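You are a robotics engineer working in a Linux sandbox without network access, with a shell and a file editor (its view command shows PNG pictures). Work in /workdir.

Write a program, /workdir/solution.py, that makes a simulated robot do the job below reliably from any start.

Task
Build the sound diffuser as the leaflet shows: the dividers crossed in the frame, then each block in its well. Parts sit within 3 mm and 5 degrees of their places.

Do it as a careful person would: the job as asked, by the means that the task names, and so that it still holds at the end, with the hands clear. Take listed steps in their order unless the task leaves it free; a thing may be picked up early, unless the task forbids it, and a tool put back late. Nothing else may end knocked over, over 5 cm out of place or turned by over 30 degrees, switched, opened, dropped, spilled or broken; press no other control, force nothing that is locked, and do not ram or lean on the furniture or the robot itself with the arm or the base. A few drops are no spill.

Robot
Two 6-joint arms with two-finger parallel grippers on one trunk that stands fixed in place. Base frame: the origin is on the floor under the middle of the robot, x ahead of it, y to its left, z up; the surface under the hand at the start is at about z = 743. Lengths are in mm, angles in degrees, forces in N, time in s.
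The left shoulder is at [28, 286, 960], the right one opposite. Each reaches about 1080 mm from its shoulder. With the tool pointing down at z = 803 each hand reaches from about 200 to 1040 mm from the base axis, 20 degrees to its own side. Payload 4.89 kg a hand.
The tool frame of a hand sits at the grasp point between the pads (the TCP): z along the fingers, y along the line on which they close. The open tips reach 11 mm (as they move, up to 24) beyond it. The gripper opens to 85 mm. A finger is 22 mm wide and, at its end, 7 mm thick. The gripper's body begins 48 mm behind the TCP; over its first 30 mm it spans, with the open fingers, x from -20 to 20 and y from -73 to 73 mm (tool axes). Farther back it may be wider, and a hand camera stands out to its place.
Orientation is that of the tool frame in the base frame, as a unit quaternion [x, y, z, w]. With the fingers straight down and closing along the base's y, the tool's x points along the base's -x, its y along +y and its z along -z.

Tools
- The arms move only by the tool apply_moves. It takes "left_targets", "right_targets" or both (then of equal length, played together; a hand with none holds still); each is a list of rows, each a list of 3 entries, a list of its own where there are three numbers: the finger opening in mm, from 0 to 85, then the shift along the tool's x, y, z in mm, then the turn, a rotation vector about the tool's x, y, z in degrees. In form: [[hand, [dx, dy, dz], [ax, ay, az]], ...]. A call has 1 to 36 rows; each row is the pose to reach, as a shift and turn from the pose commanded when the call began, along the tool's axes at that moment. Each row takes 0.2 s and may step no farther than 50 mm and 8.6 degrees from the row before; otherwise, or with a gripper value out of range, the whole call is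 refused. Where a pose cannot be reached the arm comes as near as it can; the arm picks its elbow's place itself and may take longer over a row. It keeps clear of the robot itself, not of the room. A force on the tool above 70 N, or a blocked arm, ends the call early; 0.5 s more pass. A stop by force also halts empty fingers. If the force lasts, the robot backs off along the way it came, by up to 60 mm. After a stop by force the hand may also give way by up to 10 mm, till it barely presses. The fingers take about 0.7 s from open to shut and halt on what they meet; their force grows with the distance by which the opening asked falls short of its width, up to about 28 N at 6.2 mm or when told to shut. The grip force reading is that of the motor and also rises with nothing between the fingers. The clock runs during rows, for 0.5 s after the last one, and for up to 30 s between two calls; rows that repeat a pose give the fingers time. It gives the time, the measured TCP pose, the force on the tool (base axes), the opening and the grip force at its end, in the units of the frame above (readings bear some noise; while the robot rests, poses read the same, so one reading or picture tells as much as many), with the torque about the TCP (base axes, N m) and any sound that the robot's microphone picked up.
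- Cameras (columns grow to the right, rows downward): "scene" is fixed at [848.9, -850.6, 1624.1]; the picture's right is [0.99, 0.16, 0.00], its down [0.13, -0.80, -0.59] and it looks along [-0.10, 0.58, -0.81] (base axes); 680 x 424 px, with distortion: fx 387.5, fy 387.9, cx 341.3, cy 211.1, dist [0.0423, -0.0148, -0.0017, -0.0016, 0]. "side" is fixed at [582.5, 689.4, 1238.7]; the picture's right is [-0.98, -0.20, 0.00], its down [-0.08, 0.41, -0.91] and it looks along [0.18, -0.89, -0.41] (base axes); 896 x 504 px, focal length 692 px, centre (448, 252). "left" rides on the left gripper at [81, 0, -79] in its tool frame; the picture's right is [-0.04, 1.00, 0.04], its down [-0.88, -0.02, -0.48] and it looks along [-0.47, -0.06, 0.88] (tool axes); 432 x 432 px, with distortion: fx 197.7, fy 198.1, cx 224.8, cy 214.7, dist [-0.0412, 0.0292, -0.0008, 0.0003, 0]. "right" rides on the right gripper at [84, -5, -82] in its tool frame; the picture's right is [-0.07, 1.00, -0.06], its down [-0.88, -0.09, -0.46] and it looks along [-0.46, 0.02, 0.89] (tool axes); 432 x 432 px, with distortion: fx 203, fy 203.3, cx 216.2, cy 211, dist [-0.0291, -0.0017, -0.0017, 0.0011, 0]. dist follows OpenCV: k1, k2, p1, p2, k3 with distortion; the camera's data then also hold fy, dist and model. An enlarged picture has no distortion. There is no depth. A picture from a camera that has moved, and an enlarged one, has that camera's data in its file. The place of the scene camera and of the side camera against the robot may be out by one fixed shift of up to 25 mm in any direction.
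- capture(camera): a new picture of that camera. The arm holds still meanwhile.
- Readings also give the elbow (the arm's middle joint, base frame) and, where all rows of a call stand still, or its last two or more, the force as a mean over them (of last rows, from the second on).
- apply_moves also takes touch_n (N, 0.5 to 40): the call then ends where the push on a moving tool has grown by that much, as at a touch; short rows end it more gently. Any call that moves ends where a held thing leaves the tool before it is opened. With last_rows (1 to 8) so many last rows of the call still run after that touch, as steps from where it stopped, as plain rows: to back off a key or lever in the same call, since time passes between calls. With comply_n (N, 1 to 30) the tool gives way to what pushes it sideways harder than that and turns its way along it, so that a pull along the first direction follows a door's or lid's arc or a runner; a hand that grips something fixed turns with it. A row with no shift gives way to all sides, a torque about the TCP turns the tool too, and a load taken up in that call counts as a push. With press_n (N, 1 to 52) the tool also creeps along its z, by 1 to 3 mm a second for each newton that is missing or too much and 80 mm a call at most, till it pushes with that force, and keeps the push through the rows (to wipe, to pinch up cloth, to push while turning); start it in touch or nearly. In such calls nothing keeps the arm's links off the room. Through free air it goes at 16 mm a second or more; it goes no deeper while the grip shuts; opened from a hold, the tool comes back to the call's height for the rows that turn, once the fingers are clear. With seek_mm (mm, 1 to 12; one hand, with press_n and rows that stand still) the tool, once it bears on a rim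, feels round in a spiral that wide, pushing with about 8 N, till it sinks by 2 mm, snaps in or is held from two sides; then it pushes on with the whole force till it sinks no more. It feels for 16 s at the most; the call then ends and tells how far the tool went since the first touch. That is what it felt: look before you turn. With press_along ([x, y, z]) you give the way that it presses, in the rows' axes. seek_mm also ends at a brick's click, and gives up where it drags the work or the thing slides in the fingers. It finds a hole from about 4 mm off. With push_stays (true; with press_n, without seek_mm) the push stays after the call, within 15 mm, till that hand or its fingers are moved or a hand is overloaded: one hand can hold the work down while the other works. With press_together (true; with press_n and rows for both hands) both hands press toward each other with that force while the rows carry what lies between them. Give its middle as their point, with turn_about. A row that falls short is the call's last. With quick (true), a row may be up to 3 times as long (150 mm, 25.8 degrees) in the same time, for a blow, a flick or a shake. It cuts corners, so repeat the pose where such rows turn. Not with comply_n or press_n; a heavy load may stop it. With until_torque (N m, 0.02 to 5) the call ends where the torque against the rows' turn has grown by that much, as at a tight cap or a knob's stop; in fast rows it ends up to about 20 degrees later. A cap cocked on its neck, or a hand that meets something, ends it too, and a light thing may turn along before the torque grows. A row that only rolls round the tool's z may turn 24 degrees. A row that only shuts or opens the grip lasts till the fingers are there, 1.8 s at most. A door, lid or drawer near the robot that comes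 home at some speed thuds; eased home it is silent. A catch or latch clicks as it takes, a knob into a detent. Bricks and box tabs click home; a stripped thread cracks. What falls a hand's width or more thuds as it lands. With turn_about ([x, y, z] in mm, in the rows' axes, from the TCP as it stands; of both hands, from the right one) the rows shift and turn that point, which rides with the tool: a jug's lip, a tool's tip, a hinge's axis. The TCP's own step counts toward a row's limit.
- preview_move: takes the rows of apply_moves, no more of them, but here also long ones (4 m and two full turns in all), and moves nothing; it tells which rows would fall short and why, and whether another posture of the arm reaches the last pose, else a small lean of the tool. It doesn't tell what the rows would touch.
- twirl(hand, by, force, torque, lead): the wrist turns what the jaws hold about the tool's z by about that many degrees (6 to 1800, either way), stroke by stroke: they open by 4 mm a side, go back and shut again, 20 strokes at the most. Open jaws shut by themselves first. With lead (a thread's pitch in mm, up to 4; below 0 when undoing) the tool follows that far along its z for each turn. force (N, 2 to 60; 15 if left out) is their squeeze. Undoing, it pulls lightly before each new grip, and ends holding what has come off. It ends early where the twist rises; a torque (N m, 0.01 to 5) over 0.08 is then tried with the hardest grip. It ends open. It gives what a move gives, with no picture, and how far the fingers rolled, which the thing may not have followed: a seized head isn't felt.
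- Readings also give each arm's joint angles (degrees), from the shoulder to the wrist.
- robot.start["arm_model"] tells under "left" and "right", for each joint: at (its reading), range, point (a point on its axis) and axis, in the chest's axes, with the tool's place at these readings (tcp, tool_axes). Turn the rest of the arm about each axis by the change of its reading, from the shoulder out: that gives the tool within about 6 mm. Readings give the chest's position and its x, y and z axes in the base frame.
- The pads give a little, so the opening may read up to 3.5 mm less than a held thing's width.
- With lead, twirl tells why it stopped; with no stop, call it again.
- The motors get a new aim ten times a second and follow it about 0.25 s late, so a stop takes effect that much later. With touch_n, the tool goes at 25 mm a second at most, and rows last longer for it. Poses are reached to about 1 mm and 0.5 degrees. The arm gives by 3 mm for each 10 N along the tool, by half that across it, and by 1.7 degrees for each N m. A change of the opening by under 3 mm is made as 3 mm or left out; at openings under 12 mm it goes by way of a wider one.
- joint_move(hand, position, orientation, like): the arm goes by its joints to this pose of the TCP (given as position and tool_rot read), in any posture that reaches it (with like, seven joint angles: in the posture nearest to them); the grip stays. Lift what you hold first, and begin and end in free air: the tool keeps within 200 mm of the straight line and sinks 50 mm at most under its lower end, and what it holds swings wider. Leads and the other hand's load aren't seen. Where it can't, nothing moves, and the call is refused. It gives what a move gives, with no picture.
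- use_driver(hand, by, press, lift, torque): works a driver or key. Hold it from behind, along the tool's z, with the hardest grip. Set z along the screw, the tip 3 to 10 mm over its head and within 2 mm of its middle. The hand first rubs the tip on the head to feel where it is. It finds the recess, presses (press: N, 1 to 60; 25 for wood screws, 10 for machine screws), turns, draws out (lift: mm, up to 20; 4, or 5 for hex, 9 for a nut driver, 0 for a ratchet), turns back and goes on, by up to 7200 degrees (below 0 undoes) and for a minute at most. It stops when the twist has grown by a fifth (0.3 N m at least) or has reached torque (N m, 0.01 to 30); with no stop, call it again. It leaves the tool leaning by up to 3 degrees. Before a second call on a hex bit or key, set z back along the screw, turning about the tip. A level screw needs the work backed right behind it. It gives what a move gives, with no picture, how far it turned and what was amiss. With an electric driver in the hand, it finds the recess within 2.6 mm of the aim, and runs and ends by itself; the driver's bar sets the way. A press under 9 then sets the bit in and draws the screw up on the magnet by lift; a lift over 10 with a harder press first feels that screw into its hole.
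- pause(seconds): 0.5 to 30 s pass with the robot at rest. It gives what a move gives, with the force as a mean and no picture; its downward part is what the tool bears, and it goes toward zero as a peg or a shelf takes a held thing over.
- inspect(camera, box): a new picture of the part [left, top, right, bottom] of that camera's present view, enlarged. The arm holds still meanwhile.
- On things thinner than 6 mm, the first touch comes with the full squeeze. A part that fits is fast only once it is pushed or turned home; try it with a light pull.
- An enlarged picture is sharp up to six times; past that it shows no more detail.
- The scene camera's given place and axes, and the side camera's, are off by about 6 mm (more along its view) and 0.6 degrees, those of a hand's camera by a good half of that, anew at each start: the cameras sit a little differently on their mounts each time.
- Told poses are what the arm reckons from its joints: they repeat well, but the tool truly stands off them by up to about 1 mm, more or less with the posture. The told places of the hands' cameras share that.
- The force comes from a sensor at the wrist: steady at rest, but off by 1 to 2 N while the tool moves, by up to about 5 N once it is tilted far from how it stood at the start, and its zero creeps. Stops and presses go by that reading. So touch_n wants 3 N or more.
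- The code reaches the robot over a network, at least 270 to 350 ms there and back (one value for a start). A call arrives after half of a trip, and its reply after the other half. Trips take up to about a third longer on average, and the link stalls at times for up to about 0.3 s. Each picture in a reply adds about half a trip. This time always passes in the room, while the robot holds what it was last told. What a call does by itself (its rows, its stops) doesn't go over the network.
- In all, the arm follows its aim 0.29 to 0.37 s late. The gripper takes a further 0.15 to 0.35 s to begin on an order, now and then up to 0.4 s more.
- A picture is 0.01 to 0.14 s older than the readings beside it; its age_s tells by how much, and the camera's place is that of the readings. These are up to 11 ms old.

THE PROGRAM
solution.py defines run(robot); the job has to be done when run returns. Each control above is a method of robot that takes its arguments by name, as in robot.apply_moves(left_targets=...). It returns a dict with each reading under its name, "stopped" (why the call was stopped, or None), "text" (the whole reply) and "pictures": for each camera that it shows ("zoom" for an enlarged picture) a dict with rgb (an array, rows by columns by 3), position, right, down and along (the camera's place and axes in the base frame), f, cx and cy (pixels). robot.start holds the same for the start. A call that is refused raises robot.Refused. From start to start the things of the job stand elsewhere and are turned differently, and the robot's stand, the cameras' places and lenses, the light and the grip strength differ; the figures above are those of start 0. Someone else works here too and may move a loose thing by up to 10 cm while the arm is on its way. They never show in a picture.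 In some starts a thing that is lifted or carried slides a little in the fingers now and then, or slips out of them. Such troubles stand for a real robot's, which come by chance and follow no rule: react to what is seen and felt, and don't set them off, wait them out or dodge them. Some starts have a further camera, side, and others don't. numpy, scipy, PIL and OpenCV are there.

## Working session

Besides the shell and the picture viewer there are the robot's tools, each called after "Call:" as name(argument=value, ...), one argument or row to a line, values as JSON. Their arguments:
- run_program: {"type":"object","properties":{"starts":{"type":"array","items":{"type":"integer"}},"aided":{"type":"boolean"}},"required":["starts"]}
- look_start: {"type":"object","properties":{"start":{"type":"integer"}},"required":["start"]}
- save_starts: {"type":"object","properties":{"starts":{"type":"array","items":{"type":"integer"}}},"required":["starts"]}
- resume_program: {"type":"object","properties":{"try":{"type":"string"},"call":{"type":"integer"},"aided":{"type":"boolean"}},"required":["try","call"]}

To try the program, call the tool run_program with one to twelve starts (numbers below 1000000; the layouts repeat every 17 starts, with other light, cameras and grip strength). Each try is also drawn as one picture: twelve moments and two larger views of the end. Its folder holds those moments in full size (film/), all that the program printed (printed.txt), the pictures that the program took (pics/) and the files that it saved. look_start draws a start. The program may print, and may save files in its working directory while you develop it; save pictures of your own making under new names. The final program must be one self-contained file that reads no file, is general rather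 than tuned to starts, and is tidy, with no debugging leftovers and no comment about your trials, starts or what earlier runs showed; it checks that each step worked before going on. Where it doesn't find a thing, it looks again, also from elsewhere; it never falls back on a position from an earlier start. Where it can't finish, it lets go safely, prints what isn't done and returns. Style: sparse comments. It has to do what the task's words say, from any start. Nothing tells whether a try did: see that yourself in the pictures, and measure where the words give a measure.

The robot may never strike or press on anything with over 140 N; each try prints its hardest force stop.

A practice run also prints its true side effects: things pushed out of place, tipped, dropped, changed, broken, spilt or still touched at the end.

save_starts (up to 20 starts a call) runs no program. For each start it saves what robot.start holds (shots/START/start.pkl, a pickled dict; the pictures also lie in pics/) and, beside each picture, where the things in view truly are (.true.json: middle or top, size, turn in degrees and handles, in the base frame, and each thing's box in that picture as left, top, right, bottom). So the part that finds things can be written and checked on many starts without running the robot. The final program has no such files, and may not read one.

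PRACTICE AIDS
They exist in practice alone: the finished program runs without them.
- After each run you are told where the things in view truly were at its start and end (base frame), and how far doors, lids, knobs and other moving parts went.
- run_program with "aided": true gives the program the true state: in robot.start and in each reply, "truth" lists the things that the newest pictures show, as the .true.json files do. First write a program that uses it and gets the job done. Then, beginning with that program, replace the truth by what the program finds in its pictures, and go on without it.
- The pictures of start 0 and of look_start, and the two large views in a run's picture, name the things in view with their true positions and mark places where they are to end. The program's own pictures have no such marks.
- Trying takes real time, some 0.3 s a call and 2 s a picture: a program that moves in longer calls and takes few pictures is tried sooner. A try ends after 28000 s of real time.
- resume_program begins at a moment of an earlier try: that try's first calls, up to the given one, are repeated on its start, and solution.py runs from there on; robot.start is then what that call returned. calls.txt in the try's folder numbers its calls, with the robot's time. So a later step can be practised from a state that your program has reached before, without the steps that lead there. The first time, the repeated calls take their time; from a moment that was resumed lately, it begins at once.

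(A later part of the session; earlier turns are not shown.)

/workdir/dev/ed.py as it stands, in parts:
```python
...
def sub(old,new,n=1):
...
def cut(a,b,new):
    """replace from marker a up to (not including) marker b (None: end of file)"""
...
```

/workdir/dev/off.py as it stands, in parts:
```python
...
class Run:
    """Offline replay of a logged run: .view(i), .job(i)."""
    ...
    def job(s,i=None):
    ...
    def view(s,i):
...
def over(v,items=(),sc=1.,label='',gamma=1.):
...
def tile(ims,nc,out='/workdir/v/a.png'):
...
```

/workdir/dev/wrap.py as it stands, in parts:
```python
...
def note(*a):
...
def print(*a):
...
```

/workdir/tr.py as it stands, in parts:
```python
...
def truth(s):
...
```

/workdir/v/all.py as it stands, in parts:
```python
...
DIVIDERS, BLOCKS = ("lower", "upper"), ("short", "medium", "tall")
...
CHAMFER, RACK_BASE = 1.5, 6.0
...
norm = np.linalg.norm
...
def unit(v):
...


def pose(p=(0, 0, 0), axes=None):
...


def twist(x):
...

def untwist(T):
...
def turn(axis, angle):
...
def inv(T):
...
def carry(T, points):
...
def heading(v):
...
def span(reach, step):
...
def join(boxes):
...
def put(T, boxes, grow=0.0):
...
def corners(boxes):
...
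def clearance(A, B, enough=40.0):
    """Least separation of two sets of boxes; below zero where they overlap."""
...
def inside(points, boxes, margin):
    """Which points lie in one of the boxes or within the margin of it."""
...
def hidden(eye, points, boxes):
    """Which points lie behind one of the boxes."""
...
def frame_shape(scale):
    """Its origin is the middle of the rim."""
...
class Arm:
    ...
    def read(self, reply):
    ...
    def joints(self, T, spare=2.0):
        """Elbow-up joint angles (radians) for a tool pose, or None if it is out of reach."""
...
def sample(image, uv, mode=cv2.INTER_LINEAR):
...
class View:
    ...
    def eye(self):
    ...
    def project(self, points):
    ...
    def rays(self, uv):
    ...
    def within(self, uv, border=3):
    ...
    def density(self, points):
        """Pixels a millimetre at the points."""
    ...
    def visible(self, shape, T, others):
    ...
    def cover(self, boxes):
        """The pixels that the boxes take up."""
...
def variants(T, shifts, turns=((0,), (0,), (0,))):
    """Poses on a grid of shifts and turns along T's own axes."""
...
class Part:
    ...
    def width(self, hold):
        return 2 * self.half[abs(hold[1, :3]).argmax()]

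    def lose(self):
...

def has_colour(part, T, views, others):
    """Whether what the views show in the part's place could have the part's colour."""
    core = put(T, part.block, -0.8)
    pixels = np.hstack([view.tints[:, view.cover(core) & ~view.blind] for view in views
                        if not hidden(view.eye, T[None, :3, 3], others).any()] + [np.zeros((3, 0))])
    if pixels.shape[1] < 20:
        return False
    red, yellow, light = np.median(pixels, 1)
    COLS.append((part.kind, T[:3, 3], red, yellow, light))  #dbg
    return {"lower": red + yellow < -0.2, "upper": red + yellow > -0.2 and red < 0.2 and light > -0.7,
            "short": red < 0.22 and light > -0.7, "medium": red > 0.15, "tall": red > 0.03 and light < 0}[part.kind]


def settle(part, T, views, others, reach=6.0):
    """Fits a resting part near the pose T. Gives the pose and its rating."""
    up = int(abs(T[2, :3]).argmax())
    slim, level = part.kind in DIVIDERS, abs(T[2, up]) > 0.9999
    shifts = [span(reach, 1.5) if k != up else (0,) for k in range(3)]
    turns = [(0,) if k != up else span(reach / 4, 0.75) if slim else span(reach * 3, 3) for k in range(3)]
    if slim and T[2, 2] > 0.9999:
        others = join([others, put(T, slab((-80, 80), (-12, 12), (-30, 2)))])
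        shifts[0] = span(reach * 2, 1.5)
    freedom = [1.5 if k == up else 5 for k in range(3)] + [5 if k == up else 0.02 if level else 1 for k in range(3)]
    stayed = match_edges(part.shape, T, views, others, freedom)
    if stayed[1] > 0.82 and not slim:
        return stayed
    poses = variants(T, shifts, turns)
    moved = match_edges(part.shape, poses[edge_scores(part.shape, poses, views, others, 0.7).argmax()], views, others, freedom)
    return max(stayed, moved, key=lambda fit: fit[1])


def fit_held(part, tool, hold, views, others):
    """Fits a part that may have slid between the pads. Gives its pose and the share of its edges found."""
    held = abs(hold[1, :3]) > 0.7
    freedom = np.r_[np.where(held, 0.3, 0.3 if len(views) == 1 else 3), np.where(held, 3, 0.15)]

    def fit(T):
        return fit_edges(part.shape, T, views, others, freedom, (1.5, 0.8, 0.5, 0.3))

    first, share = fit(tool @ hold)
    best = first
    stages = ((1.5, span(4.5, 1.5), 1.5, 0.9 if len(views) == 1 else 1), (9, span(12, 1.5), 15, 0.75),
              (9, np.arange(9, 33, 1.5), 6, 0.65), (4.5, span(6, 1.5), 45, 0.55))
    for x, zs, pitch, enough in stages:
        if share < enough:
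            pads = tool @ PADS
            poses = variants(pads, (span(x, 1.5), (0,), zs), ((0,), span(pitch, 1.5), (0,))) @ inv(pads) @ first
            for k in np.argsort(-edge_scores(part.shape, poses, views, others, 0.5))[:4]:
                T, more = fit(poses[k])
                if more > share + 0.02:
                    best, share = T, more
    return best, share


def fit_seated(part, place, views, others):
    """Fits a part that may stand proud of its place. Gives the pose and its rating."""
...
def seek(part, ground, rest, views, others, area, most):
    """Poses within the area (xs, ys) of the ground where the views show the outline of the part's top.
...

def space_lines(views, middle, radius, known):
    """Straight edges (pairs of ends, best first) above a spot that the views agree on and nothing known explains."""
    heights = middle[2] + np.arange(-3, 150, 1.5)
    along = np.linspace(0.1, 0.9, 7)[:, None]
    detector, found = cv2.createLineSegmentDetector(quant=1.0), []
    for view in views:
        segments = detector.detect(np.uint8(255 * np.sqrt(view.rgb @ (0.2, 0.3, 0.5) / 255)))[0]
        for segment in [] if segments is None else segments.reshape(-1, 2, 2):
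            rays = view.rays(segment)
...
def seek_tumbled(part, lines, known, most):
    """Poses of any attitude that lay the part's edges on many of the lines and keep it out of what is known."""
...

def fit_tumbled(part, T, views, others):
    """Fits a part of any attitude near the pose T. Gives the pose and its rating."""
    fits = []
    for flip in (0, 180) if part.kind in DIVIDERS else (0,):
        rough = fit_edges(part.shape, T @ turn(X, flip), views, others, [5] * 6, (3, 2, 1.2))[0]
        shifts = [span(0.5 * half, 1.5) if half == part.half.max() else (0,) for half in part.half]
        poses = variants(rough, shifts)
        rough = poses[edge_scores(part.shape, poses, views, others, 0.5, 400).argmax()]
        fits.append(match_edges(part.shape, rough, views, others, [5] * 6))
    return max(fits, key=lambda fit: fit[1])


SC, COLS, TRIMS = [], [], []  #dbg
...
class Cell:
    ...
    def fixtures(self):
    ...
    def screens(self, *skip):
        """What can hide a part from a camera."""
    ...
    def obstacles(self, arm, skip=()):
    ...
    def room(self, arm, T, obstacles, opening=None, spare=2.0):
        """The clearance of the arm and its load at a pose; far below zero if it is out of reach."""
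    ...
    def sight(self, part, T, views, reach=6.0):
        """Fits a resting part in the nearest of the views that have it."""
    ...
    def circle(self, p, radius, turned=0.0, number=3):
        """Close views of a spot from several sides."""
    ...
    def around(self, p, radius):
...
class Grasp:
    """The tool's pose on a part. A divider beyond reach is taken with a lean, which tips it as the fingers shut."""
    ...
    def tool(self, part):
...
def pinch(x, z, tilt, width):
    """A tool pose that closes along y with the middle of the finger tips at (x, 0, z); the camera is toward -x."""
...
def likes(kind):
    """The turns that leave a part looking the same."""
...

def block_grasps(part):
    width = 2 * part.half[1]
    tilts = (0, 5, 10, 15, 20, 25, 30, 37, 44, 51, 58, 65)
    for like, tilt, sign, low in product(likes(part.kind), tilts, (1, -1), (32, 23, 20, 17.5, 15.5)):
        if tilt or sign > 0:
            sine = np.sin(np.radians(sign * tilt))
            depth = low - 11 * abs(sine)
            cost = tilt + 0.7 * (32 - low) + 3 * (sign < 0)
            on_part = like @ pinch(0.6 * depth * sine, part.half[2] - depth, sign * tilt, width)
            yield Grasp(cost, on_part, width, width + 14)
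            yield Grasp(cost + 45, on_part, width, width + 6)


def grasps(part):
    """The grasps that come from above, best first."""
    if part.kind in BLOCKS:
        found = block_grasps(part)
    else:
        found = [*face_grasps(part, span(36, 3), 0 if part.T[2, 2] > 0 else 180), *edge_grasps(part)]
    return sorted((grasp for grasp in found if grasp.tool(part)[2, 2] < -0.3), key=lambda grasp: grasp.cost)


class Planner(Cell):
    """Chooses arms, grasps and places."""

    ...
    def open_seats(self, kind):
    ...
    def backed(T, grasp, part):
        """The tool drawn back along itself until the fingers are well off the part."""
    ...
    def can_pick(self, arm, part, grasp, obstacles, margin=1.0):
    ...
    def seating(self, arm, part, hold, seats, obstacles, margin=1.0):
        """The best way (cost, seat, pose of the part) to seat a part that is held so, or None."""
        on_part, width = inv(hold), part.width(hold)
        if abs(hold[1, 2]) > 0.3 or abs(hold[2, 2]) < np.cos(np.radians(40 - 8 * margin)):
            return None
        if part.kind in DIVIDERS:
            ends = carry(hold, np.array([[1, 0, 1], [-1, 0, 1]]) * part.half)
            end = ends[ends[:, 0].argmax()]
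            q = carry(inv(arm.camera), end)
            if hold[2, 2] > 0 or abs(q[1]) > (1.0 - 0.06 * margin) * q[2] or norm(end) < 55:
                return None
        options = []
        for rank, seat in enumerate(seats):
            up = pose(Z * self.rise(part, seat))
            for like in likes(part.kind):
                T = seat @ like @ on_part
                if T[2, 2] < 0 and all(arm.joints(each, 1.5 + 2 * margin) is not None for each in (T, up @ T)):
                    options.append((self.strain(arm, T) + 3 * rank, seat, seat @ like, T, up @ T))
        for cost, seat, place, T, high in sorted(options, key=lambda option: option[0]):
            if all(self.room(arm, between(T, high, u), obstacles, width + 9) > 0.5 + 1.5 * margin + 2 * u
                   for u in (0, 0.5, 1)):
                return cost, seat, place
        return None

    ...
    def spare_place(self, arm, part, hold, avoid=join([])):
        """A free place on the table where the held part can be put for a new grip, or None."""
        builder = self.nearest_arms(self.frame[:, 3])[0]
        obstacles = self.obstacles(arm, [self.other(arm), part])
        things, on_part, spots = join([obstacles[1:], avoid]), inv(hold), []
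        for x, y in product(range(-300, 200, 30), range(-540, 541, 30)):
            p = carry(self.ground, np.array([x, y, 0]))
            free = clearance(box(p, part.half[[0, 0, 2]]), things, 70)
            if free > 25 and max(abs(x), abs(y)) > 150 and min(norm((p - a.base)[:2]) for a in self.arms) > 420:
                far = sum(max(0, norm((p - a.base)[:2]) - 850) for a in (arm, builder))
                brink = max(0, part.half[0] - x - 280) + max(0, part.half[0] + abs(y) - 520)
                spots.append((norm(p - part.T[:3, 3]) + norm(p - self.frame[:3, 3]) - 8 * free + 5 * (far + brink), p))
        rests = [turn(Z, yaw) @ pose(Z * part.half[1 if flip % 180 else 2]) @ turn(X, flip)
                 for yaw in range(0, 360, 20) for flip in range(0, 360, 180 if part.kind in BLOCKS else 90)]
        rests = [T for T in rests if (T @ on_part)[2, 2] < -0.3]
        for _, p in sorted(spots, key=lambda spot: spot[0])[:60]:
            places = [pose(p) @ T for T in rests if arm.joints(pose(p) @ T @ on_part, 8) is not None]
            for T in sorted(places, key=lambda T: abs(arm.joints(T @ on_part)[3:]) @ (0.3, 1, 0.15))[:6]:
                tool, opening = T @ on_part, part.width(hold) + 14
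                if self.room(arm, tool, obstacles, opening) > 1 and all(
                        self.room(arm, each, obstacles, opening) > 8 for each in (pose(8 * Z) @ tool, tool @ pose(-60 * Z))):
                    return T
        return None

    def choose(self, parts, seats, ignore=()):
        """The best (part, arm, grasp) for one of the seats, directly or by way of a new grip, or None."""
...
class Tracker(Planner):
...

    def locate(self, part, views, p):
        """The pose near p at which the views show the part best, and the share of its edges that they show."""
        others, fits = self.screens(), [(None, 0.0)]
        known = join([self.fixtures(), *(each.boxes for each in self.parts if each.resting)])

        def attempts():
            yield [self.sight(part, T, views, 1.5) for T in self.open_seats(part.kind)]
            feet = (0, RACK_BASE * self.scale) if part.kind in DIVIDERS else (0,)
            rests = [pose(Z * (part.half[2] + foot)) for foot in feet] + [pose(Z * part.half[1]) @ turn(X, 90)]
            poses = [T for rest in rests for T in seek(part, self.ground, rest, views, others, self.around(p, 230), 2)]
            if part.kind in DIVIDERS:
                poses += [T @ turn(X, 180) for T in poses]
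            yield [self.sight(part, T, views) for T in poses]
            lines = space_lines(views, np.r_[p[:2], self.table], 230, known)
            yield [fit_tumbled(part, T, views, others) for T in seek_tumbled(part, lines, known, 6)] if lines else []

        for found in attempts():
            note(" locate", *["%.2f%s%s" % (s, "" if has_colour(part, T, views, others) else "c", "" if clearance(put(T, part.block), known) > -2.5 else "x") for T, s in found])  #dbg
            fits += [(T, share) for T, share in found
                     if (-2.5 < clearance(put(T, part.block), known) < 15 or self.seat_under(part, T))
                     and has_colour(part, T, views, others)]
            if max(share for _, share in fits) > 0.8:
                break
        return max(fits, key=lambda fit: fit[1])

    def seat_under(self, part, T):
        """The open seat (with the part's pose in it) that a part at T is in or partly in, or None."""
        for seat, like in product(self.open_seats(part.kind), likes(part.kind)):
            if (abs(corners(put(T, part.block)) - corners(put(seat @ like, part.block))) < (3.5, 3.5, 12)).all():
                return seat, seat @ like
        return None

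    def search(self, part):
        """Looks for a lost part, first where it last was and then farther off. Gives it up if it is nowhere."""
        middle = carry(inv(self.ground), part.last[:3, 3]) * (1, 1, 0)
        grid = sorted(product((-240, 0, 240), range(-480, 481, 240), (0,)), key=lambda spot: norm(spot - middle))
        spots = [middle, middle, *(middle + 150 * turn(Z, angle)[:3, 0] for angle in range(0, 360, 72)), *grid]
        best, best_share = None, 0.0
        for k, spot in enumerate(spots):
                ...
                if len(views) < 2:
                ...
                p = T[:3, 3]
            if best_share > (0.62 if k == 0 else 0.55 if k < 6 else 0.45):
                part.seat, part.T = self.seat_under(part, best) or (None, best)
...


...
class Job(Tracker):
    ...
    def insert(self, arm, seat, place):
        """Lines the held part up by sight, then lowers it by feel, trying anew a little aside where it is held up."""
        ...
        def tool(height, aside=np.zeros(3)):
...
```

View /workdir/v/a.png

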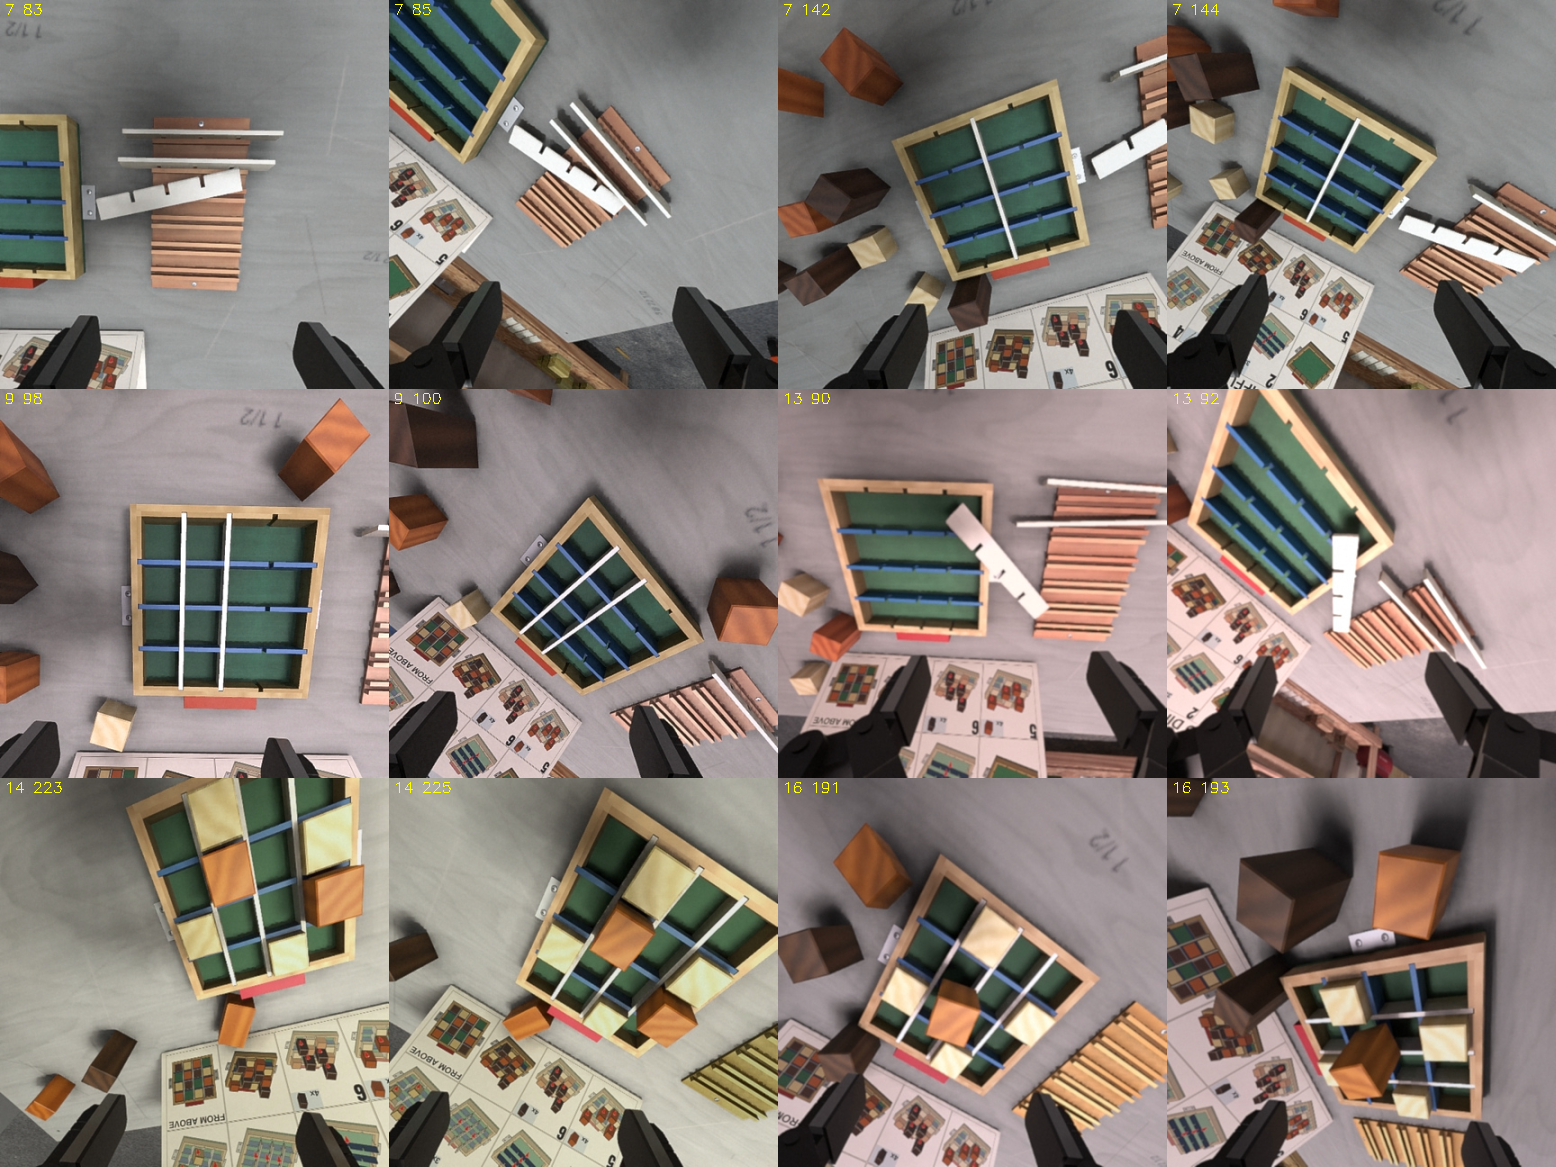

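```bash
cd /workdir && cat > dev/t11.py <<'E'
exec(open('/workdir/dev/off.py').read())
CASES=[('012_start7',86),('012_start7',145),('012_start9',101),('012_start13',93),('012_start14',226),('012_start16',194),('012_start13',29),('012_start13',182)]
def case(d,i):
    r=Run(d);c=r.job(i);V=[r.view(k) for k in range(i-4,i+1)];p=[p for p in c.parts if p.T is None][0]
    A=sum(np.eye(3)-np.outer(*[v.rays(np.array([216.,216]))]*2) for v in V);b=sum((np.eye(3)-np.outer(*[v.rays(np.array([216.,216]))]*2))@v.eye for v in V)
    q=np.linalg.solve(A,b);q[2]=c.table+25
    return r,c,V,p,q
if __name__=='__main__':
  ims=[]
  for d,i in CASES:
    r,c,V,p,q=case(d,i);t0=time.time()
    known=join([c.fixtures(),*(e.boxes for e in c.parts if e.resting)])
    L=space_lines(V,np.r_[q[:2],c.table],230,known);t1=time.time()
    P=seek_tumbled(p,L,known,6);t2=time.time();F=[fit_tumbled(p,T,V,c.screens()) for T in P]
    print(d,i,len(L),'t',round(t1-t0,1),round(t2-t1,1),round(time.time()-t2,1),[round(float(s),2) for _,s in F],'seats',[round(float(c.sight(p,T,V,1.5)[1]),2) for T in c.open_seats(p.kind)])
    v=V[1];im=over(v,[(p.shape,T,join([])) for T in P[:1]],0.9,d)
    for n,l in enumerate(L[:40]):
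        a,b=v.project(l)*0.9;cv2.line(im,tuple(np.int32(a)),tuple(np.int32(b)),(0,255,0) if n<20 else (255,255,0),1,16)
    ims.append(im)
  tile(ims,4)
E
python3 dev/t11.py
```

```text
012_start7 86 280 t 5.9 1.4 1.4 [0.27, 0.3, 0.44, 0.35, 0.36, 0.46] seats [0.07, 0.11, 0.09]
012_start7 145 354 t 8.7 0.8 1.4 [0.53, 0.45, 0.48, 0.36, 0.36, 0.57] seats [0.94, 0.14, 0.2]
012_start9 101 275 t 8.7 0.9 1.3 [0.52, 0.44, 0.4, 0.53, 0.41, 0.48] seats [0.96, 0.19]
012_start13 93 303 t 7.2 1.4 1.5 [0.43, 0.41, 0.36, 0.39, 0.45, 0.46] seats [0.06, 0.05, 0.11]
012_start14 226 296 t 10.0 0.0 0.2 [0.22, 0.25] seats [0.25, 0.24]
012_start16 194 367 t 9.4 0.0 0.4 [0.07, 0.25, 0.14, 0.21, 0.13] seats [0.11, 0.16, 0.2, 0.15]
012_start13 29 292 t 7.2 1.2 1.4 [0.45, 0.79, 0.59, 0.45, 0.53, 0.49] seats [0.25, 0.07, 0.08]
012_start13 182 224 t 4.6 1.4 1.3 [0.36, 0.41, 0.36, 0.41, 0.38, 0.43] seats [0.07, 0.12, 0.06]
```

View /workdir/v/a.png

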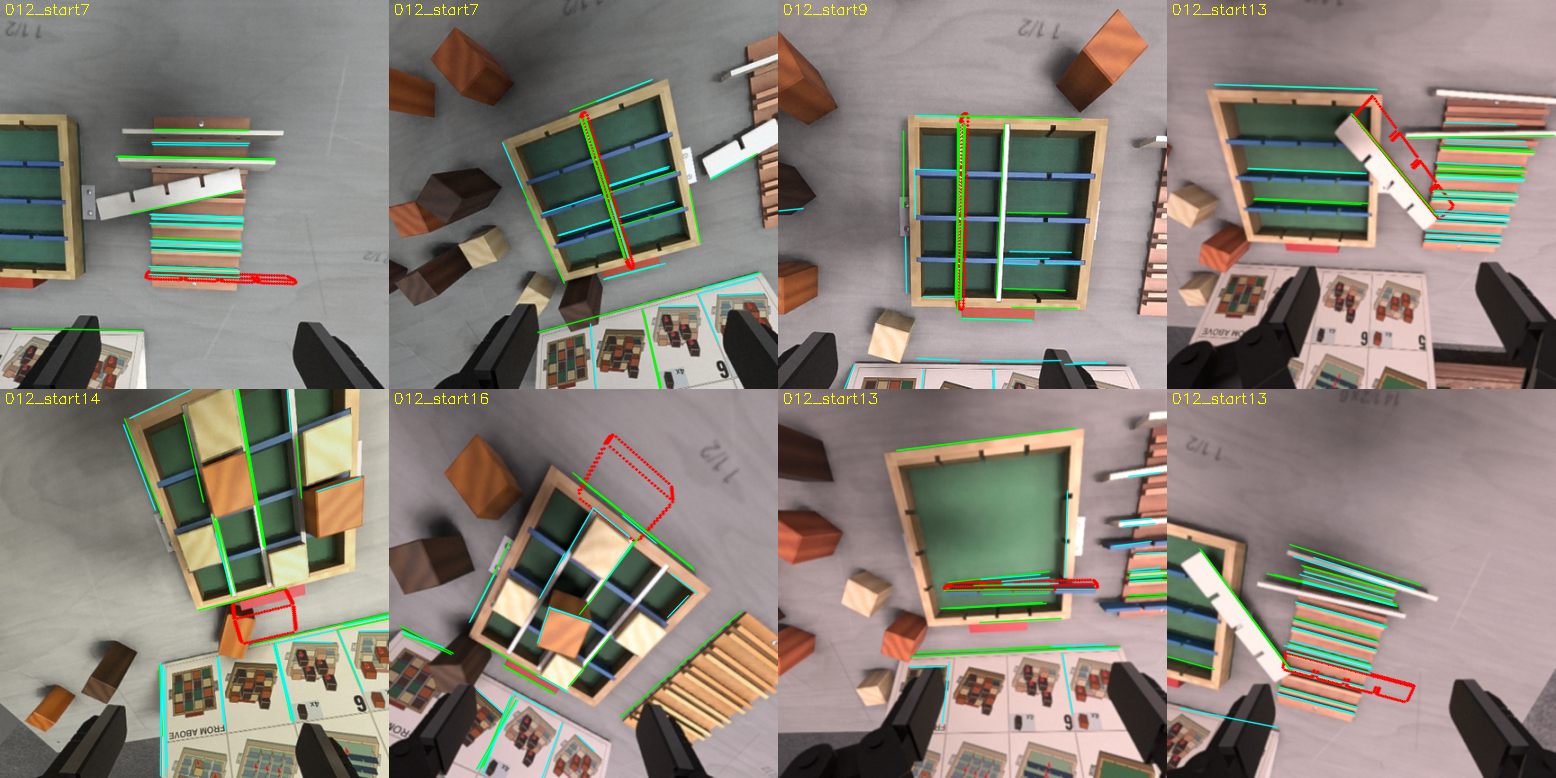

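```bash
cd /workdir && grep -E "p(145|226) +locate" runs/012_start{7,14}/notes.txt | cut -d: -f2 | cut -c1-150; cat > /tmp/e5.py <<'E'
exec(open('/workdir/dev/ed.py').read())
cut('def has_colour(','def settle(','''TINTS = {"lower": ((-0.8, -0.03), (-0.9, -0.06), (-2.5, 0.8)), "upper": ((-0.1, 0.16), (-0.1, 0.18), (-0.8, 2)),
         "short": ((-0.12, 0.22), (-0.08, 0.5), (-0.8, 2)), "medium": ((0.16, 1.2), (0.06, 1.6), (-1.8, 0.6)),
         "tall": ((0.03, 0.55), (-0.12, 0.45), (-3, 0))}


def coloured(kind, tints):
    """Which of the tints a part of that kind can have."""
    return np.all([(low < tint) & (tint < high) for tint, (low, high) in zip(tints, TINTS[kind])], 0)


def has_colour(part, T, views, others):
    """Whether what the views show in the part's place could be the part."""
    points = carry(T, np.array(list(product(span(0.8, 0.4), span(0.5, 0.5), span(0.8, 0.4)))) * part.half)
    tints = [np.zeros((3, 0))]
    for view in views:
        seen = points[view.within(view.project(points))]
        u, v = np.int32(view.project(seen[~hidden(view.eye, seen, join([view.fingers, others]))]).round()).T
        tints.append(view.tints[:, v, u])
    tints = np.hstack(tints)
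    return tints.shape[1] > 15 and coloured(part.kind, np.median(tints, 1))


''')
cut('def space_lines(','def fit_tumbled(','''def unexplained(view, kind, things, others, leaflet):
    """The pixels beside that kind's colour, without the leaflet and the edges of the known things (shape, pose)."""
    mask = cv2.morphologyEx(np.uint8(coloured(kind, view.tints)), cv2.MORPH_OPEN, np.ones((3, 3)))
    mask = cv2.dilate(mask, np.ones((7, 7)))
    for shape, T in things:
        k = view.visible(shape, T, others)
        ends = [view.project(carry(T, shape.points[k] + s * shape.tangents[k])) for s in (-2, 2)]
        cv2.polylines(mask, np.int32(np.stack(ends, 1).round()), False, 0, 2)
    return mask * ~view.blind * ~view.cover(leaflet)


def space_lines(views, masks, floor, longest, known):
    """Straight edges (pairs of ends, best first) within the masks, placed where the views agree on them."""
    heights = floor + np.arange(-3, 150, 1.5)
    along = np.linspace(0.1, 0.9, 7, dtype=np.float32)[:, None]
    fields = [view.grain * np.float32(0.3 + 0.7 * mask[..., None]) for view, mask in zip(views, masks)]
    detector, found = cv2.createLineSegmentDetector(quant=1.0), []
    for view, mask in zip(views, masks):
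        segments = detector.detect(np.uint8(255 * np.sqrt(view.rgb.mean(2) / 255)))[0]
        for segment in [] if segments is None else segments.reshape(-1, 2, 2):
            rays, pixels = view.rays(segment), segment[0] + along * (segment[1] - segment[0])
            if norm(segment[0] - segment[1]) < 12 or rays[:, 2].max() > -0.2 or sample(mask, pixels).mean() < 0.55:
                continue
            ends = view.eye + rays[:, None] * ((heights - view.eye[2]) / rays[:, 2:])[..., None]
            lengths = norm(ends[0, :, None] - ends[1], axis=2)
            i, j = np.nonzero(lengths < min(longest, 2 * lengths[0, 0]))
            if not len(i) or norm(sample(view.grain, pixels).mean(0)) < 0.1:
                continue
            scores = []
            for other, field in zip(views, fields):
                if other is not view:
                    a, b = np.float32(other.project(ends))
                    t, uv = unit(b[j] - a[i] + 1e-6), a[i, None] + along * (b[j] - a[i])[:, None]
                    mean = np.einsum("ijk,ij->ik", sample(field, uv), other.within(uv)) / len(along)
                    scores.append(mean[:, 0] * (t[:, 1] ** 2 - t[:, 0] ** 2) - 2 * mean[:, 1] * t[:, 0] * t[:, 1])
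            score = np.sqrt(np.maximum(scores, 0)).mean(0)
            k = score.argmax()
            a, b = ends[0, i[k]], ends[1, j[k]]
            if score[k] > 0.4 and inside(a + along * (b - a), known, 2).mean() < 0.6:
                found.append((score[k] ** 4 * norm(segment[0] - segment[1]), np.array([a, b])))
    return [line for _, line in sorted(found, key=lambda each: -each[0])]


def seek_tumbled(part, lines, known, most):
    """Poses of any attitude that lay the part's edges on many of the lines and keep it out of what is known."""
    cloud = np.float32(np.vstack([np.linspace(a, b, int(norm(b - a) / 8) + 2) for a, b in lines[:120]]))
    rolls = np.array([turn(X, angle) for angle in range(0, 360, 6)])
    found = []
    for (a, b), k, sign in product(lines[:24], (0,) if part.kind in DIVIDERS else (0, 2), (1, -1)):
        slack = part.half[k] - norm(b - a) / 2
        if slack > -5:
            x = sign * unit(b - a)
            y = unit(np.cross(Z + 0.01 * X, x))
            edge = pose(part.half * (np.arange(3) != k), np.roll(np.eye(3), k, 0))
            slides = variants(pose((a + b) / 2, np.c_[x, y, np.cross(x, y)]), (span(max(slack, 0), 4), (0,), (0,)))
            poses = np.float32((slides[:, None] @ rolls @ inv(edge)).reshape(-1, 4, 4))
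            near = cloud[norm(cloud - (a + b) / 2, axis=1) < 2 * norm(part.half)]
            q = abs((near - poses[:, None, :3, 3]) @ poses[:, :3, :3]) - np.float32(part.half)
            lowest = np.minimum(np.minimum(q[..., 0], q[..., 1]), np.minimum(q[..., 2], 0))
            support = np.exp((lowest ** 2 - np.einsum("ijk,ijk->ij", q, q)) / 8).sum(1)
            free = (n for n in np.argsort(-support)[:60] if clearance(put(poses[n], part.block), known) > -5)
            found += [(support[n], twist(untwist(poses[n]))) for n in islice(free, 1)]
    poses = []
    for _, T in sorted(found, key=lambda each: -each[0]):
        if not any(inside(corners(put(T, part.block)), put(other, part.block), 3).all() for other in poses):
            poses.append(T)
    return poses[:most]


''')
cut('    def locate(','    def seat_under(','''    def locate(self, part, views, p):
        """The pose near p at which the views show the part best, and its rating."""
        others, fits = self.screens(), [(None, 0.0)]
        resting = [each for each in self.parts if each.resting]
        known = join([self.fixtures(), *(each.boxes for each in resting)])
        solid = join([known[:1], others[len(self.leaflet):]])

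        def attempts():
            yield [fit_seated(part, T, views, others) for T in self.open_seats(part.kind)]
            feet = (0, RACK_BASE * self.scale) if part.kind in DIVIDERS else (0,)
            rests = [pose(Z * (part.half[2] + foot)) for foot in feet] + [pose(Z * part.half[1]) @ turn(X, 90)]
            poses = [T for rest in rests for T in seek(part, self.ground, rest, views, others, self.around(p, 230), 2)]
            if part.kind in DIVIDERS:
                poses += [T @ turn(X, 180) for T in poses]
            yield [self.sight(part, T, views) for T in poses]
            things = [(frame_shape(self.scale), self.frame)] + [(each.shape, each.T) for each in resting]
            masks = [unexplained(view, part.kind, things, others, self.leaflet) for view in views]
            lines = space_lines(views, masks, self.table, 2 * part.half.max() + 8, known)
            COLS[:] = lines  #dbg
            yield [fit_tumbled(part, T, views, others) for T in seek_tumbled(part, lines, solid, 8)] if lines else []

        for found in attempts():
            note(" locate", *["%.2f%s%s" % (s, "" if has_colour(part, T, views, others) else "c", "" if clearance(put(T, part.block), solid) > -3 else "x") for T, s in found])  #dbg
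            for T, rating in found:
                boxes = put(T, part.block)
                rests = clearance(boxes, solid) > -3 and clearance(boxes, known) < 15 or self.seat_under(part, T)
                if rests and has_colour(part, T, views, others):
                    fits.append((T, rating))
            if max(rating for _, rating in fits) > 0.8:
                break
        return max(fits, key=lambda fit: fit[1])

''')
E
python3 /tmp/e5.py; python3 - <<'E'
s=open('/workdir/dev/t11.py').read()
s=s[:s.index("if __name__")]+'''if __name__=='__main__':
  ims=[]
  if len(sys.argv)>1: CASES=[(a.split(':')[0],int(a.split(':')[1])) for a in sys.argv[1:]]
  for d,i in CASES:
    r,c,V,p,q=case(d,i);t0=time.time();COLS.clear()
    T,s=c.locate(p,V,q);L=COLS
    print(d,i,len(L),'t',round(time.time()-t0,1),round(s,2),None if T is None else untwist(T))
    v=V[1];im=over(v,[(p.shape,T,join([]))] if T is not None else [],0.9,d)
    for n,l in enumerate(L[:48]):
        a,b=v.project(l)*0.9;cv2.line(im,tuple(np.int32(a)),tuple(np.int32(b)),(0,255,0) if n<24 else (255,255,0),1,16)
    ims.append(im)
  tile(ims,4)
'''
open('/workdir/dev/t11.py','w').write(s)
E
python3 dev/t11.py
```

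```text
 749.2 c322 p145  locate 0.93cx 0.13cx 0.19cx
 749.2 c322 p145  locate 0.81cx 0.42 0.93cx 0.48 0.38cx 0.45cx 0.59cx 0.34 0.77cx 0.36 0.54cx 0.40cx
 749.2 c322 p145  locate 0.52 0.47 0.52 0.37 0.49cx 0.56x
 825.6 c486 p226  locate 0.25c 0.24c
 825.6 c486 p226  locate 0.32cx 0.25cx 0.77x 0.62cx
 825.6 c486 p226  locate 0.23c
 locate 0.11cx 0.20cx 0.07cx
 locate 0.88x 0.58c 0.89x 0.44c 0.48 0.53cx 0.46 0.40c 0.62x 0.34c 0.43 0.59cx
 locate 0.89 0.87 0.89 0.89 0.90 0.89 0.89 0.89
012_start7 86 143 t 12.3 0.9 [740.78 377.23 748.53  55.26  80.14  86.96]
 locate 0.85x 0.12cx 0.17cx
012_start7 145 0 t 0.4 0.85 [783.08 151.25 755.04  -0.19   0.26   7.49]
 locate 0.87x 0.15cx
012_start9 101 0 t 0.3 0.87 [ 788.82 -276.92  768.99   -0.05   -0.17    4.02]
 locate 0.02cx 0.02cx 0.07cx
 locate 0.53cx 0.50cx 0.83cx 0.45cx 0.60cx 0.55cx 0.44 0.23cx 0.56cx 0.28cx 0.48cx 0.66cx
 locate 0.83 0.82 0.82 0.83 0.36 0.39 0.37 0.36
012_start13 93 149 t 13.0 0.83 [858.2  302.   769.47 -96.3  -24.56  34.62]
 locate 0.17c 0.25c
 locate 0.34cx 0.38cx 0.76 0.62cx
 locate 0.77 0.77 0.29 0.30 0.28 0.30 0.27 0.25
012_start14 226 95 t 4.3 0.77 [975.72  21.15 753.79 113.71 -23.96 114.84]
 locate 0.07c 0.13c 0.17c 0.16c
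 locate 0.22cx 0.30cx 0.66cx 0.46cx
 locate 0.77 0.77 0.77 0.42 0.45 0.59 0.39 0.77
012_start16 194 178 t 5.5 0.77 [820.62 -46.05 818.42  -0.06  -0.14  91.53]
 locate 0.32c 0.06c 0.07c
 locate 0.22cx 0.27cx 0.20cx 0.40x 0.62cx 0.38cx 0.28cx 0.36cx 0.27cx 0.42x 0.51cx 0.31cx
 locate 0.79 0.79 0.74 0.79 0.67 0.44 0.45 0.46
012_start13 29 61 t 10.8 0.79 [908.74 192.54 774.86  10.79   5.39 -96.64]
 locate -0.01cx 0.16cx 0.02cx
 locate 0.75cx 0.42c 0.87cx 0.48c 0.50c 0.52c 0.52 0.43c 0.52 0.41c 0.50c 0.51c
 locate 0.79 0.79 0.79 0.78 0.78 0.79 0.79 0.77
012_start13 182 138 t 12.6 0.79 [ 858.78  301.    768.05 -105.21  -27.82   33.67]
```

```bash
cd /workdir && python3 - <<'E'
exec(open('/workdir/dev/ed.py').read())
sub('if best_share > (0.62 if k == 0 else 0.55 if k < 6 else 0.45):','if best_share > (0.68 if k == 0 else 0.62 if k < len(spots) - 1 else 0.5):')
E
cat > dev/t12.py <<'E'
__name__='x';exec(open('/workdir/dev/t11.py').read())
note=lambda *a:None
def show(c,p):
    t0=time.time();seats=c.open_seats(p.kind);r=c.choose([p],seats)
    print(p.kind,untwist(p.T),r and (r[1].name,round(r[2].cost),round(r[2].width),r[2].lean,r[2].tool(p)[:3,2]),round(time.time()-t0,1))
    if r is None:
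        for a in c.arms:
            O=c.obstacles(a,[c.other(a),p]);G=[g for g in grasps(p) if a.joints(g.tool(p),1) is not None];R=[c.room(a,g.tool(p),O,g.opening,.1) for g in G]
            print('  ',a.name,len(G),max(R,default=None),sum(c.can_pick(a,p,g,O) for g in G))
            if G:
                g=G[np.argmax(R)];B=a.boxes(g.tool(p),g.opening)
                M=np.array([[clearance(B[i:i+1],O[j:j+1]) for j in range(len(O))] for i in range(len(B))]);print('     ',np.unravel_index(M.argmin(),M.shape),g.tool(p)[:3,2])
c=Run('012_start5').job();print(untwist(c.frame),corners(c.leaflet[:1]))
for p in c.parts:
    if p.seat is None: show(c,p)
for d,i in [CASES[k] for k in (0,3,4)]:
    r,c,V,p,q=case(d,i);p.T=c.locate(p,V,q)[0];show(c,p)
E
python3 dev/t12.py; tail -5 runs/012_start5/notes.txt | cut -c1-150
```

```text
[781.37 211.94 785.08   0.     0.    12.11] [[ 931.66  114.22  743.86]
 [ 926.51  113.44  746.84]
 [ 864.75  556.36  743.86]
 [ 859.6   555.58  746.84]
 [1088.06  137.89 1020.63]
 [1082.91  137.11 1023.61]
 [1021.15  580.03 1020.63]
 [1016.    579.25 1023.61]]
tall [1052.19   38.62  796.26   -0.     -0.     60.58] None 0.2
   left 70 2.5106022589311863 0
      (np.int64(6), np.int64(1)) [ 0.61 -0.34 -0.72]
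   right 0 None 0
upper [740.78 377.23 748.53  55.26  80.14  86.96] ('left', 10, 29, 0.0, array([ 0.08,  0.03, -1.  ])) 0.7
upper [858.2  302.   769.47 -96.3  -24.56  34.62] ('left', 10, 32, 0.0, array([-0.05, -0.19, -0.98])) 0.7
medium [975.72  21.15 753.79 113.71 -23.96 114.84] None 0.2
   left 80 -1.76052443891151 0
      (np.int64(11), np.int64(24)) [ 0.4  -0.17 -0.9 ]
   right 100 -4.23637908251804 0
      (np.int64(8), np.int64(4)) [ 0.49 -0.21 -0.84]
 927.9 c581 p285  hold2 0.92 [ 0.09 -0.01 -0.12 -0.    0.1   0.01] gap 42.8
 927.9 c581 p285   off [ 0.23 -0.14  0.04 -0.   -0.1  -0.03] [ 0.  -0.2  1.8]
 932.5 c584 p286  frame right 0.95 [ 0.69  0.36  0.11 -0.   -0.    0.01]
 932.5 c585 p287  frame left 1.00 [-0.87 -0.51 -0.23 -0.01  0.    0.05]
 932.5 c585 p287  placed tall 0.82 [ 0.12 -0.07  0.08 -0.04  0.01  0.02]
```

```bash
cd /workdir && cat > /tmp/e6.py <<'E'
exec(open('/workdir/dev/ed.py').read())
cut('def block_grasps(part):','def grasps(part):','''def block_grasps(part):
    """Grasps near a block's end, on two faces or, failing that, on two edges."""
    tilts = (0, 5, 10, 15, 20, 25, 30, 37, 44, 51, 58, 65)
    for like, tilt, sign, low in product(likes(part.kind), tilts, (1, -1), (32, 23, 20, 17.5, 15.5)):
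        sine = np.sin(np.radians(sign * tilt))
        depth = low - 11 * abs(sine)
        cost = tilt + 0.7 * (32 - low) + 3 * (sign < 0)
        for extra, spin, room in ((0, 0, 14), (45, 0, 7), (100, 45, 12)) if tilt or sign > 0 else ():
            width = 2 * part.half[1] / np.cos(np.radians(spin))
            on_part = like @ turn(Z, spin) @ pinch(0.6 * depth * sine, part.half[2] - depth, sign * tilt, width)
            yield Grasp(cost + extra, on_part, width, width + room)


def side_grasps(part):
    """Grasps on the middle of a block that lies, across it or from end to end."""
    for side, (spin, half), tilt, depth in product(range(0, 360, 90), zip((0, 180, 90, 270), part.half[[1, 1, 2, 2]]),
                                                   span(45, 15), (22, 12)):
        if half < 40:
            x = 8 * np.sin(np.radians(tilt))
            on_part = turn(Z, side) @ turn(Y, 90) @ turn(Z, spin) @ pinch(x, part.half[0] - depth, tilt, 2 * half)
            yield Grasp(170 + abs(tilt) - depth, on_part, 2 * half, min(2 * half + 10, 85))


''')
sub('        found = block_grasps(part)\n','        found = [*block_grasps(part), *(side_grasps(part) if abs(part.T[2, 2]) < 0.9 else ())]\n')
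sub('''        return 2 * self.half[abs(hold[1, :3]).argmax()]
''','''        across = abs(hold[1, :3])
        return 2 * (across * (across > 0.2)) @ self.half
''')
sub('held = abs(hold[1, :3]) > 0.7','held = abs(hold[1, :3]) > 0.6')
sub('''        if abs(hold[1, 2]) > 0.3 or abs(hold[2, 2])''','''        if abs(hold[1, :2]).max() < 0.97 or abs(hold[2, 2])''')
sub('''        rests = [turn(Z, yaw) @ pose(Z * part.half[1 if flip % 180 else 2]) @ turn(X, flip)
                 for yaw in range(0, 360, 20) for flip in range(0, 360, 180 if part.kind in BLOCKS else 90)]
        rests = [T for T in rests if (T @ on_part)[2, 2] < -0.3]
''','''        faces = [turn(X, angle) for angle in (0, 180, 90, -90)] + [turn(Y, angle) for angle in (90, -90)]
        face = next(T for T in faces if (T @ on_part)[2, 2] < -0.3)
        rests = [turn(Z, yaw) @ pose(Z * (abs(face[2, :3]) @ part.half)) @ face for yaw in range(0, 360, 20)]
''')
E
python3 /tmp/e6.py; python3 dev/t12.py | tail -8; python3 - <<'E'
import sys;sys.path.insert(0,'/workdir')
from tr import *
for s in (5,22,0,17,34,51):
    print(s,sorted((int(t['centre'][0]),int(t['centre'][1])) for t in truth(s) if 'block' in t['name'])[-5:],max((t['centre'][0] for t in truth(s) if 'div' in t['name'])))
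E
```

```text
   right 0 None 0
upper [740.78 377.23 748.53  55.26  80.14  86.96] ('left', 10, 29, 0.0, array([ 0.08,  0.03, -1.  ])) 0.6
upper [858.2  302.   769.47 -96.3  -24.56  34.62] ('left', 10, 32, 0.0, array([-0.05, -0.19, -0.98])) 0.6
medium [975.72  21.15 753.79 113.71 -23.96 114.84] None 0.5
   left 194 -1.4069781578308351 0
      (np.int64(11), np.int64(24)) [ 0.47 -0.2  -0.86]
   right 172 -3.8673919553252283 0
      (np.int64(3), np.int64(9)) [ 0.29  0.65 -0.71]
5 [(875, -246), (886, -112), (931, 66), (983, -161), (1052, 38)] 835.0
22 [(875, -246), (886, -112), (931, 66), (983, -161), (1052, 38)] 835.0
0 [(710, -409), (729, -502), (826, -641), (944, -588), (957, -349)] 1036.0
17 [(710, -409), (729, -502), (826, -641), (944, -588), (957, -349)] 1036.0
34 [(710, -409), (729, -502), (826, -641), (944, -588), (957, -349)] 1036.0
51 [(710, -409), (729, -502), (826, -641), (944, -588), (957, -349)] 1036.0
```

```bash
cd /workdir && python3 - <<'E'
import sys;sys.path.insert(0,'/workdir')
from tr import *
for s in (5,22,0,17,34,51):
    print(s,sorted((int(t['centre'][0]),t['name'][0],int(t['yaw'])) for t in truth(s) if 'block' in t['name'])[-5:])
exec(open('/workdir/dev/off.py').read())
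r=Run('012_start5');c=r.job();ims=[]
p=[p for p in c.parts if p.seat is None][0]
V=[(i,r.view(i)) for i in range(1,len(r.L))]
V=sorted([(i,v) for i,v in V if v.within(v.project(p.T[:3,3]),40) and not hidden(v.eye,p.T[None,:3,3],v.fingers).any()],key=lambda x:-x[1].density(p.T[:3,3]))
print([i for i,v in V])
for i,v in V[:8:2]:
    im=over(v,[],0.9,i);C=corners(c.leaflet[:1])[[1,3,7,5]]
    for a,b in zip(C,np.roll(C,1,0)):
        for u in v.project(np.linspace(a,b,60))*0.9: cv2.circle(im,tuple(np.int32(u)),1,(0,255,0),-1)
    ims.append(im)
tile(ims,4)
a=c.arms[0];O=c.obstacles(a,[c.arms[1],p])
for g in grasps(p):
    if a.joints(g.tool(p),0.1) is not None and c.room(a,g.tool(p),O,g.opening,.1)>-5: print(round(g.cost),g.tool(p)[:3,2],round(c.room(a,g.tool(p),O,g.opening,.1),1),round(c.room(a,c.backed(g.tool(p),g,p),O,g.opening,.1),1),a.joints(pose(20*Z)@g.tool(p),.6) is not None)
E
```

```text
5 [(875, 'm', 86), (886, 'm', -165), (931, 's', 140), (983, 's', 80), (1052, 't', -31)]
22 [(875, 'm', 86), (886, 'm', -165), (931, 's', 140), (983, 's', 80), (1052, 't', -31)]
0 [(710, 'm', -68), (729, 's', 31), (826, 'm', 176), (944, 's', 171), (957, 'm', -20)]
17 [(710, 'm', -68), (729, 's', 31), (826, 'm', 176), (944, 's', 171), (957, 'm', -20)]
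34 [(710, 'm', -68), (729, 's', 31), (826, 'm', 176), (944, 's', 171), (957, 'm', -20)]
51 [(710, 'm', -68), (729, 's', 31), (826, 'm', 176), (944, 's', 171), (957, 'm', -20)]
[279, 19, 135, 136, 272, 267, 274, 180, 122, 258, 17, 259, 3, 260, 11, 2]
44 [ 0.61 -0.34 -0.72] 0.5 -7.1 True
47 [ 0.61 -0.34 -0.72] 0.5 -7.1 True
89 [ 0.61 -0.34 -0.72] 2.3 -4.1 True
92 [ 0.61 -0.34 -0.72] 2.3 -4.1 True
95 [ 0.61 -0.34 -0.72] -4.2 -3.3 True
98 [ 0.61 -0.34 -0.72] -4.2 -3.3 True
```

View /workdir/v/a.png

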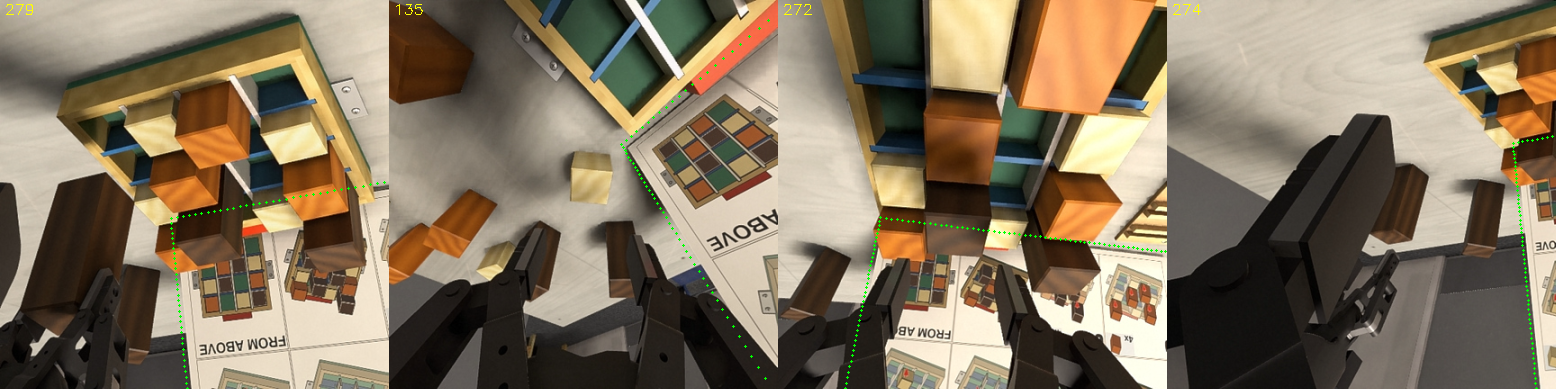

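```bash
cd /workdir && python3 - <<'E'
exec(open('/workdir/dev/off.py').read())
r=Run('012_start5');c=r.job()
p=[p for p in c.parts if p.seat is None][0]
for a in c.arms:
    print(a.base,a.offset,a.upper,a.fore,a.neck,a.tool,norm((p.T[:3,3]-a.base)[:2]),heading(p.T[:3,3]-a.base))
    for tilt in (0,20,37,44,51,58,65,72):
        row=[]
        for az in (-45,-30,-15,0,15,30,45):
            R=[d for d in range(900,1200,2) if a.joints(pose((a.base[0]+d,a.base[1],830))@turn(Z,az)@pinch(0,0,tilt,43),0.5) is not None];row.append(max(R,default=0))
        print('  ',tilt,row)
import collections
D=[]
for s in range(17):
    B=[t for t in truth(s) if 'block' in t['name']]
    D.append(sorted([int(min(norm(np.array(t['centre'][:2])-a.base[:2]) for a in c.arms)) for t in B])[-2:])
print(D)
E
```

```text
[ 60.1 420.  960. ] -133.9403 424.9781584210076 392.0203690373312 100.06587999999996 242.02838000000003 1062.870130069639 -21.028029395214578
   0 [914, 914, 914, 914, 914, 914, 914]
   20 [980, 994, 1002, 1006, 1002, 992, 978]
   37 [1024, 1046, 1060, 1064, 1058, 1042, 1018]
   44 [1036, 1062, 1078, 1082, 1074, 1056, 1028]
   51 [1046, 1072, 1088, 1094, 1084, 1064, 1034]
   58 [1050, 1076, 1094, 1100, 1090, 1068, 1034]
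   65 [1048, 1074, 1094, 1100, 1090, 1064, 1028]
   72 [1036, 1066, 1088, 1096, 1084, 1056, 1016]
[  60.1 -420.   960. ] 133.99569 425.0317165112595 392.0303557675747 99.92301000000005 242.07339000000002 1092.9628742790526 24.809845104777107
   0 [914, 914, 914, 914, 914, 914, 914]
   20 [978, 992, 1002, 1006, 1002, 994, 980]
   37 [1018, 1042, 1058, 1064, 1060, 1046, 1024]
   44 [1028, 1056, 1074, 1082, 1078, 1062, 1036]
   51 [1034, 1064, 1084, 1094, 1088, 1072, 1046]
   58 [1034, 1068, 1090, 1100, 1094, 1076, 1050]
   65 [1030, 1064, 1090, 1100, 1094, 1074, 1048]
   72 [1016, 1056, 1086, 1096, 1088, 1066, 1036]
[[899, 899], [876, 1029], [806, 955], [862, 907], [858, 905], [958, 1062], [911, 1017], [957, 1039], [878, 991], [892, 1012], [890, 900], [854, 945], [828, 856], [988, 1049], [994, 1010], [951, 983], [781, 917]]
```

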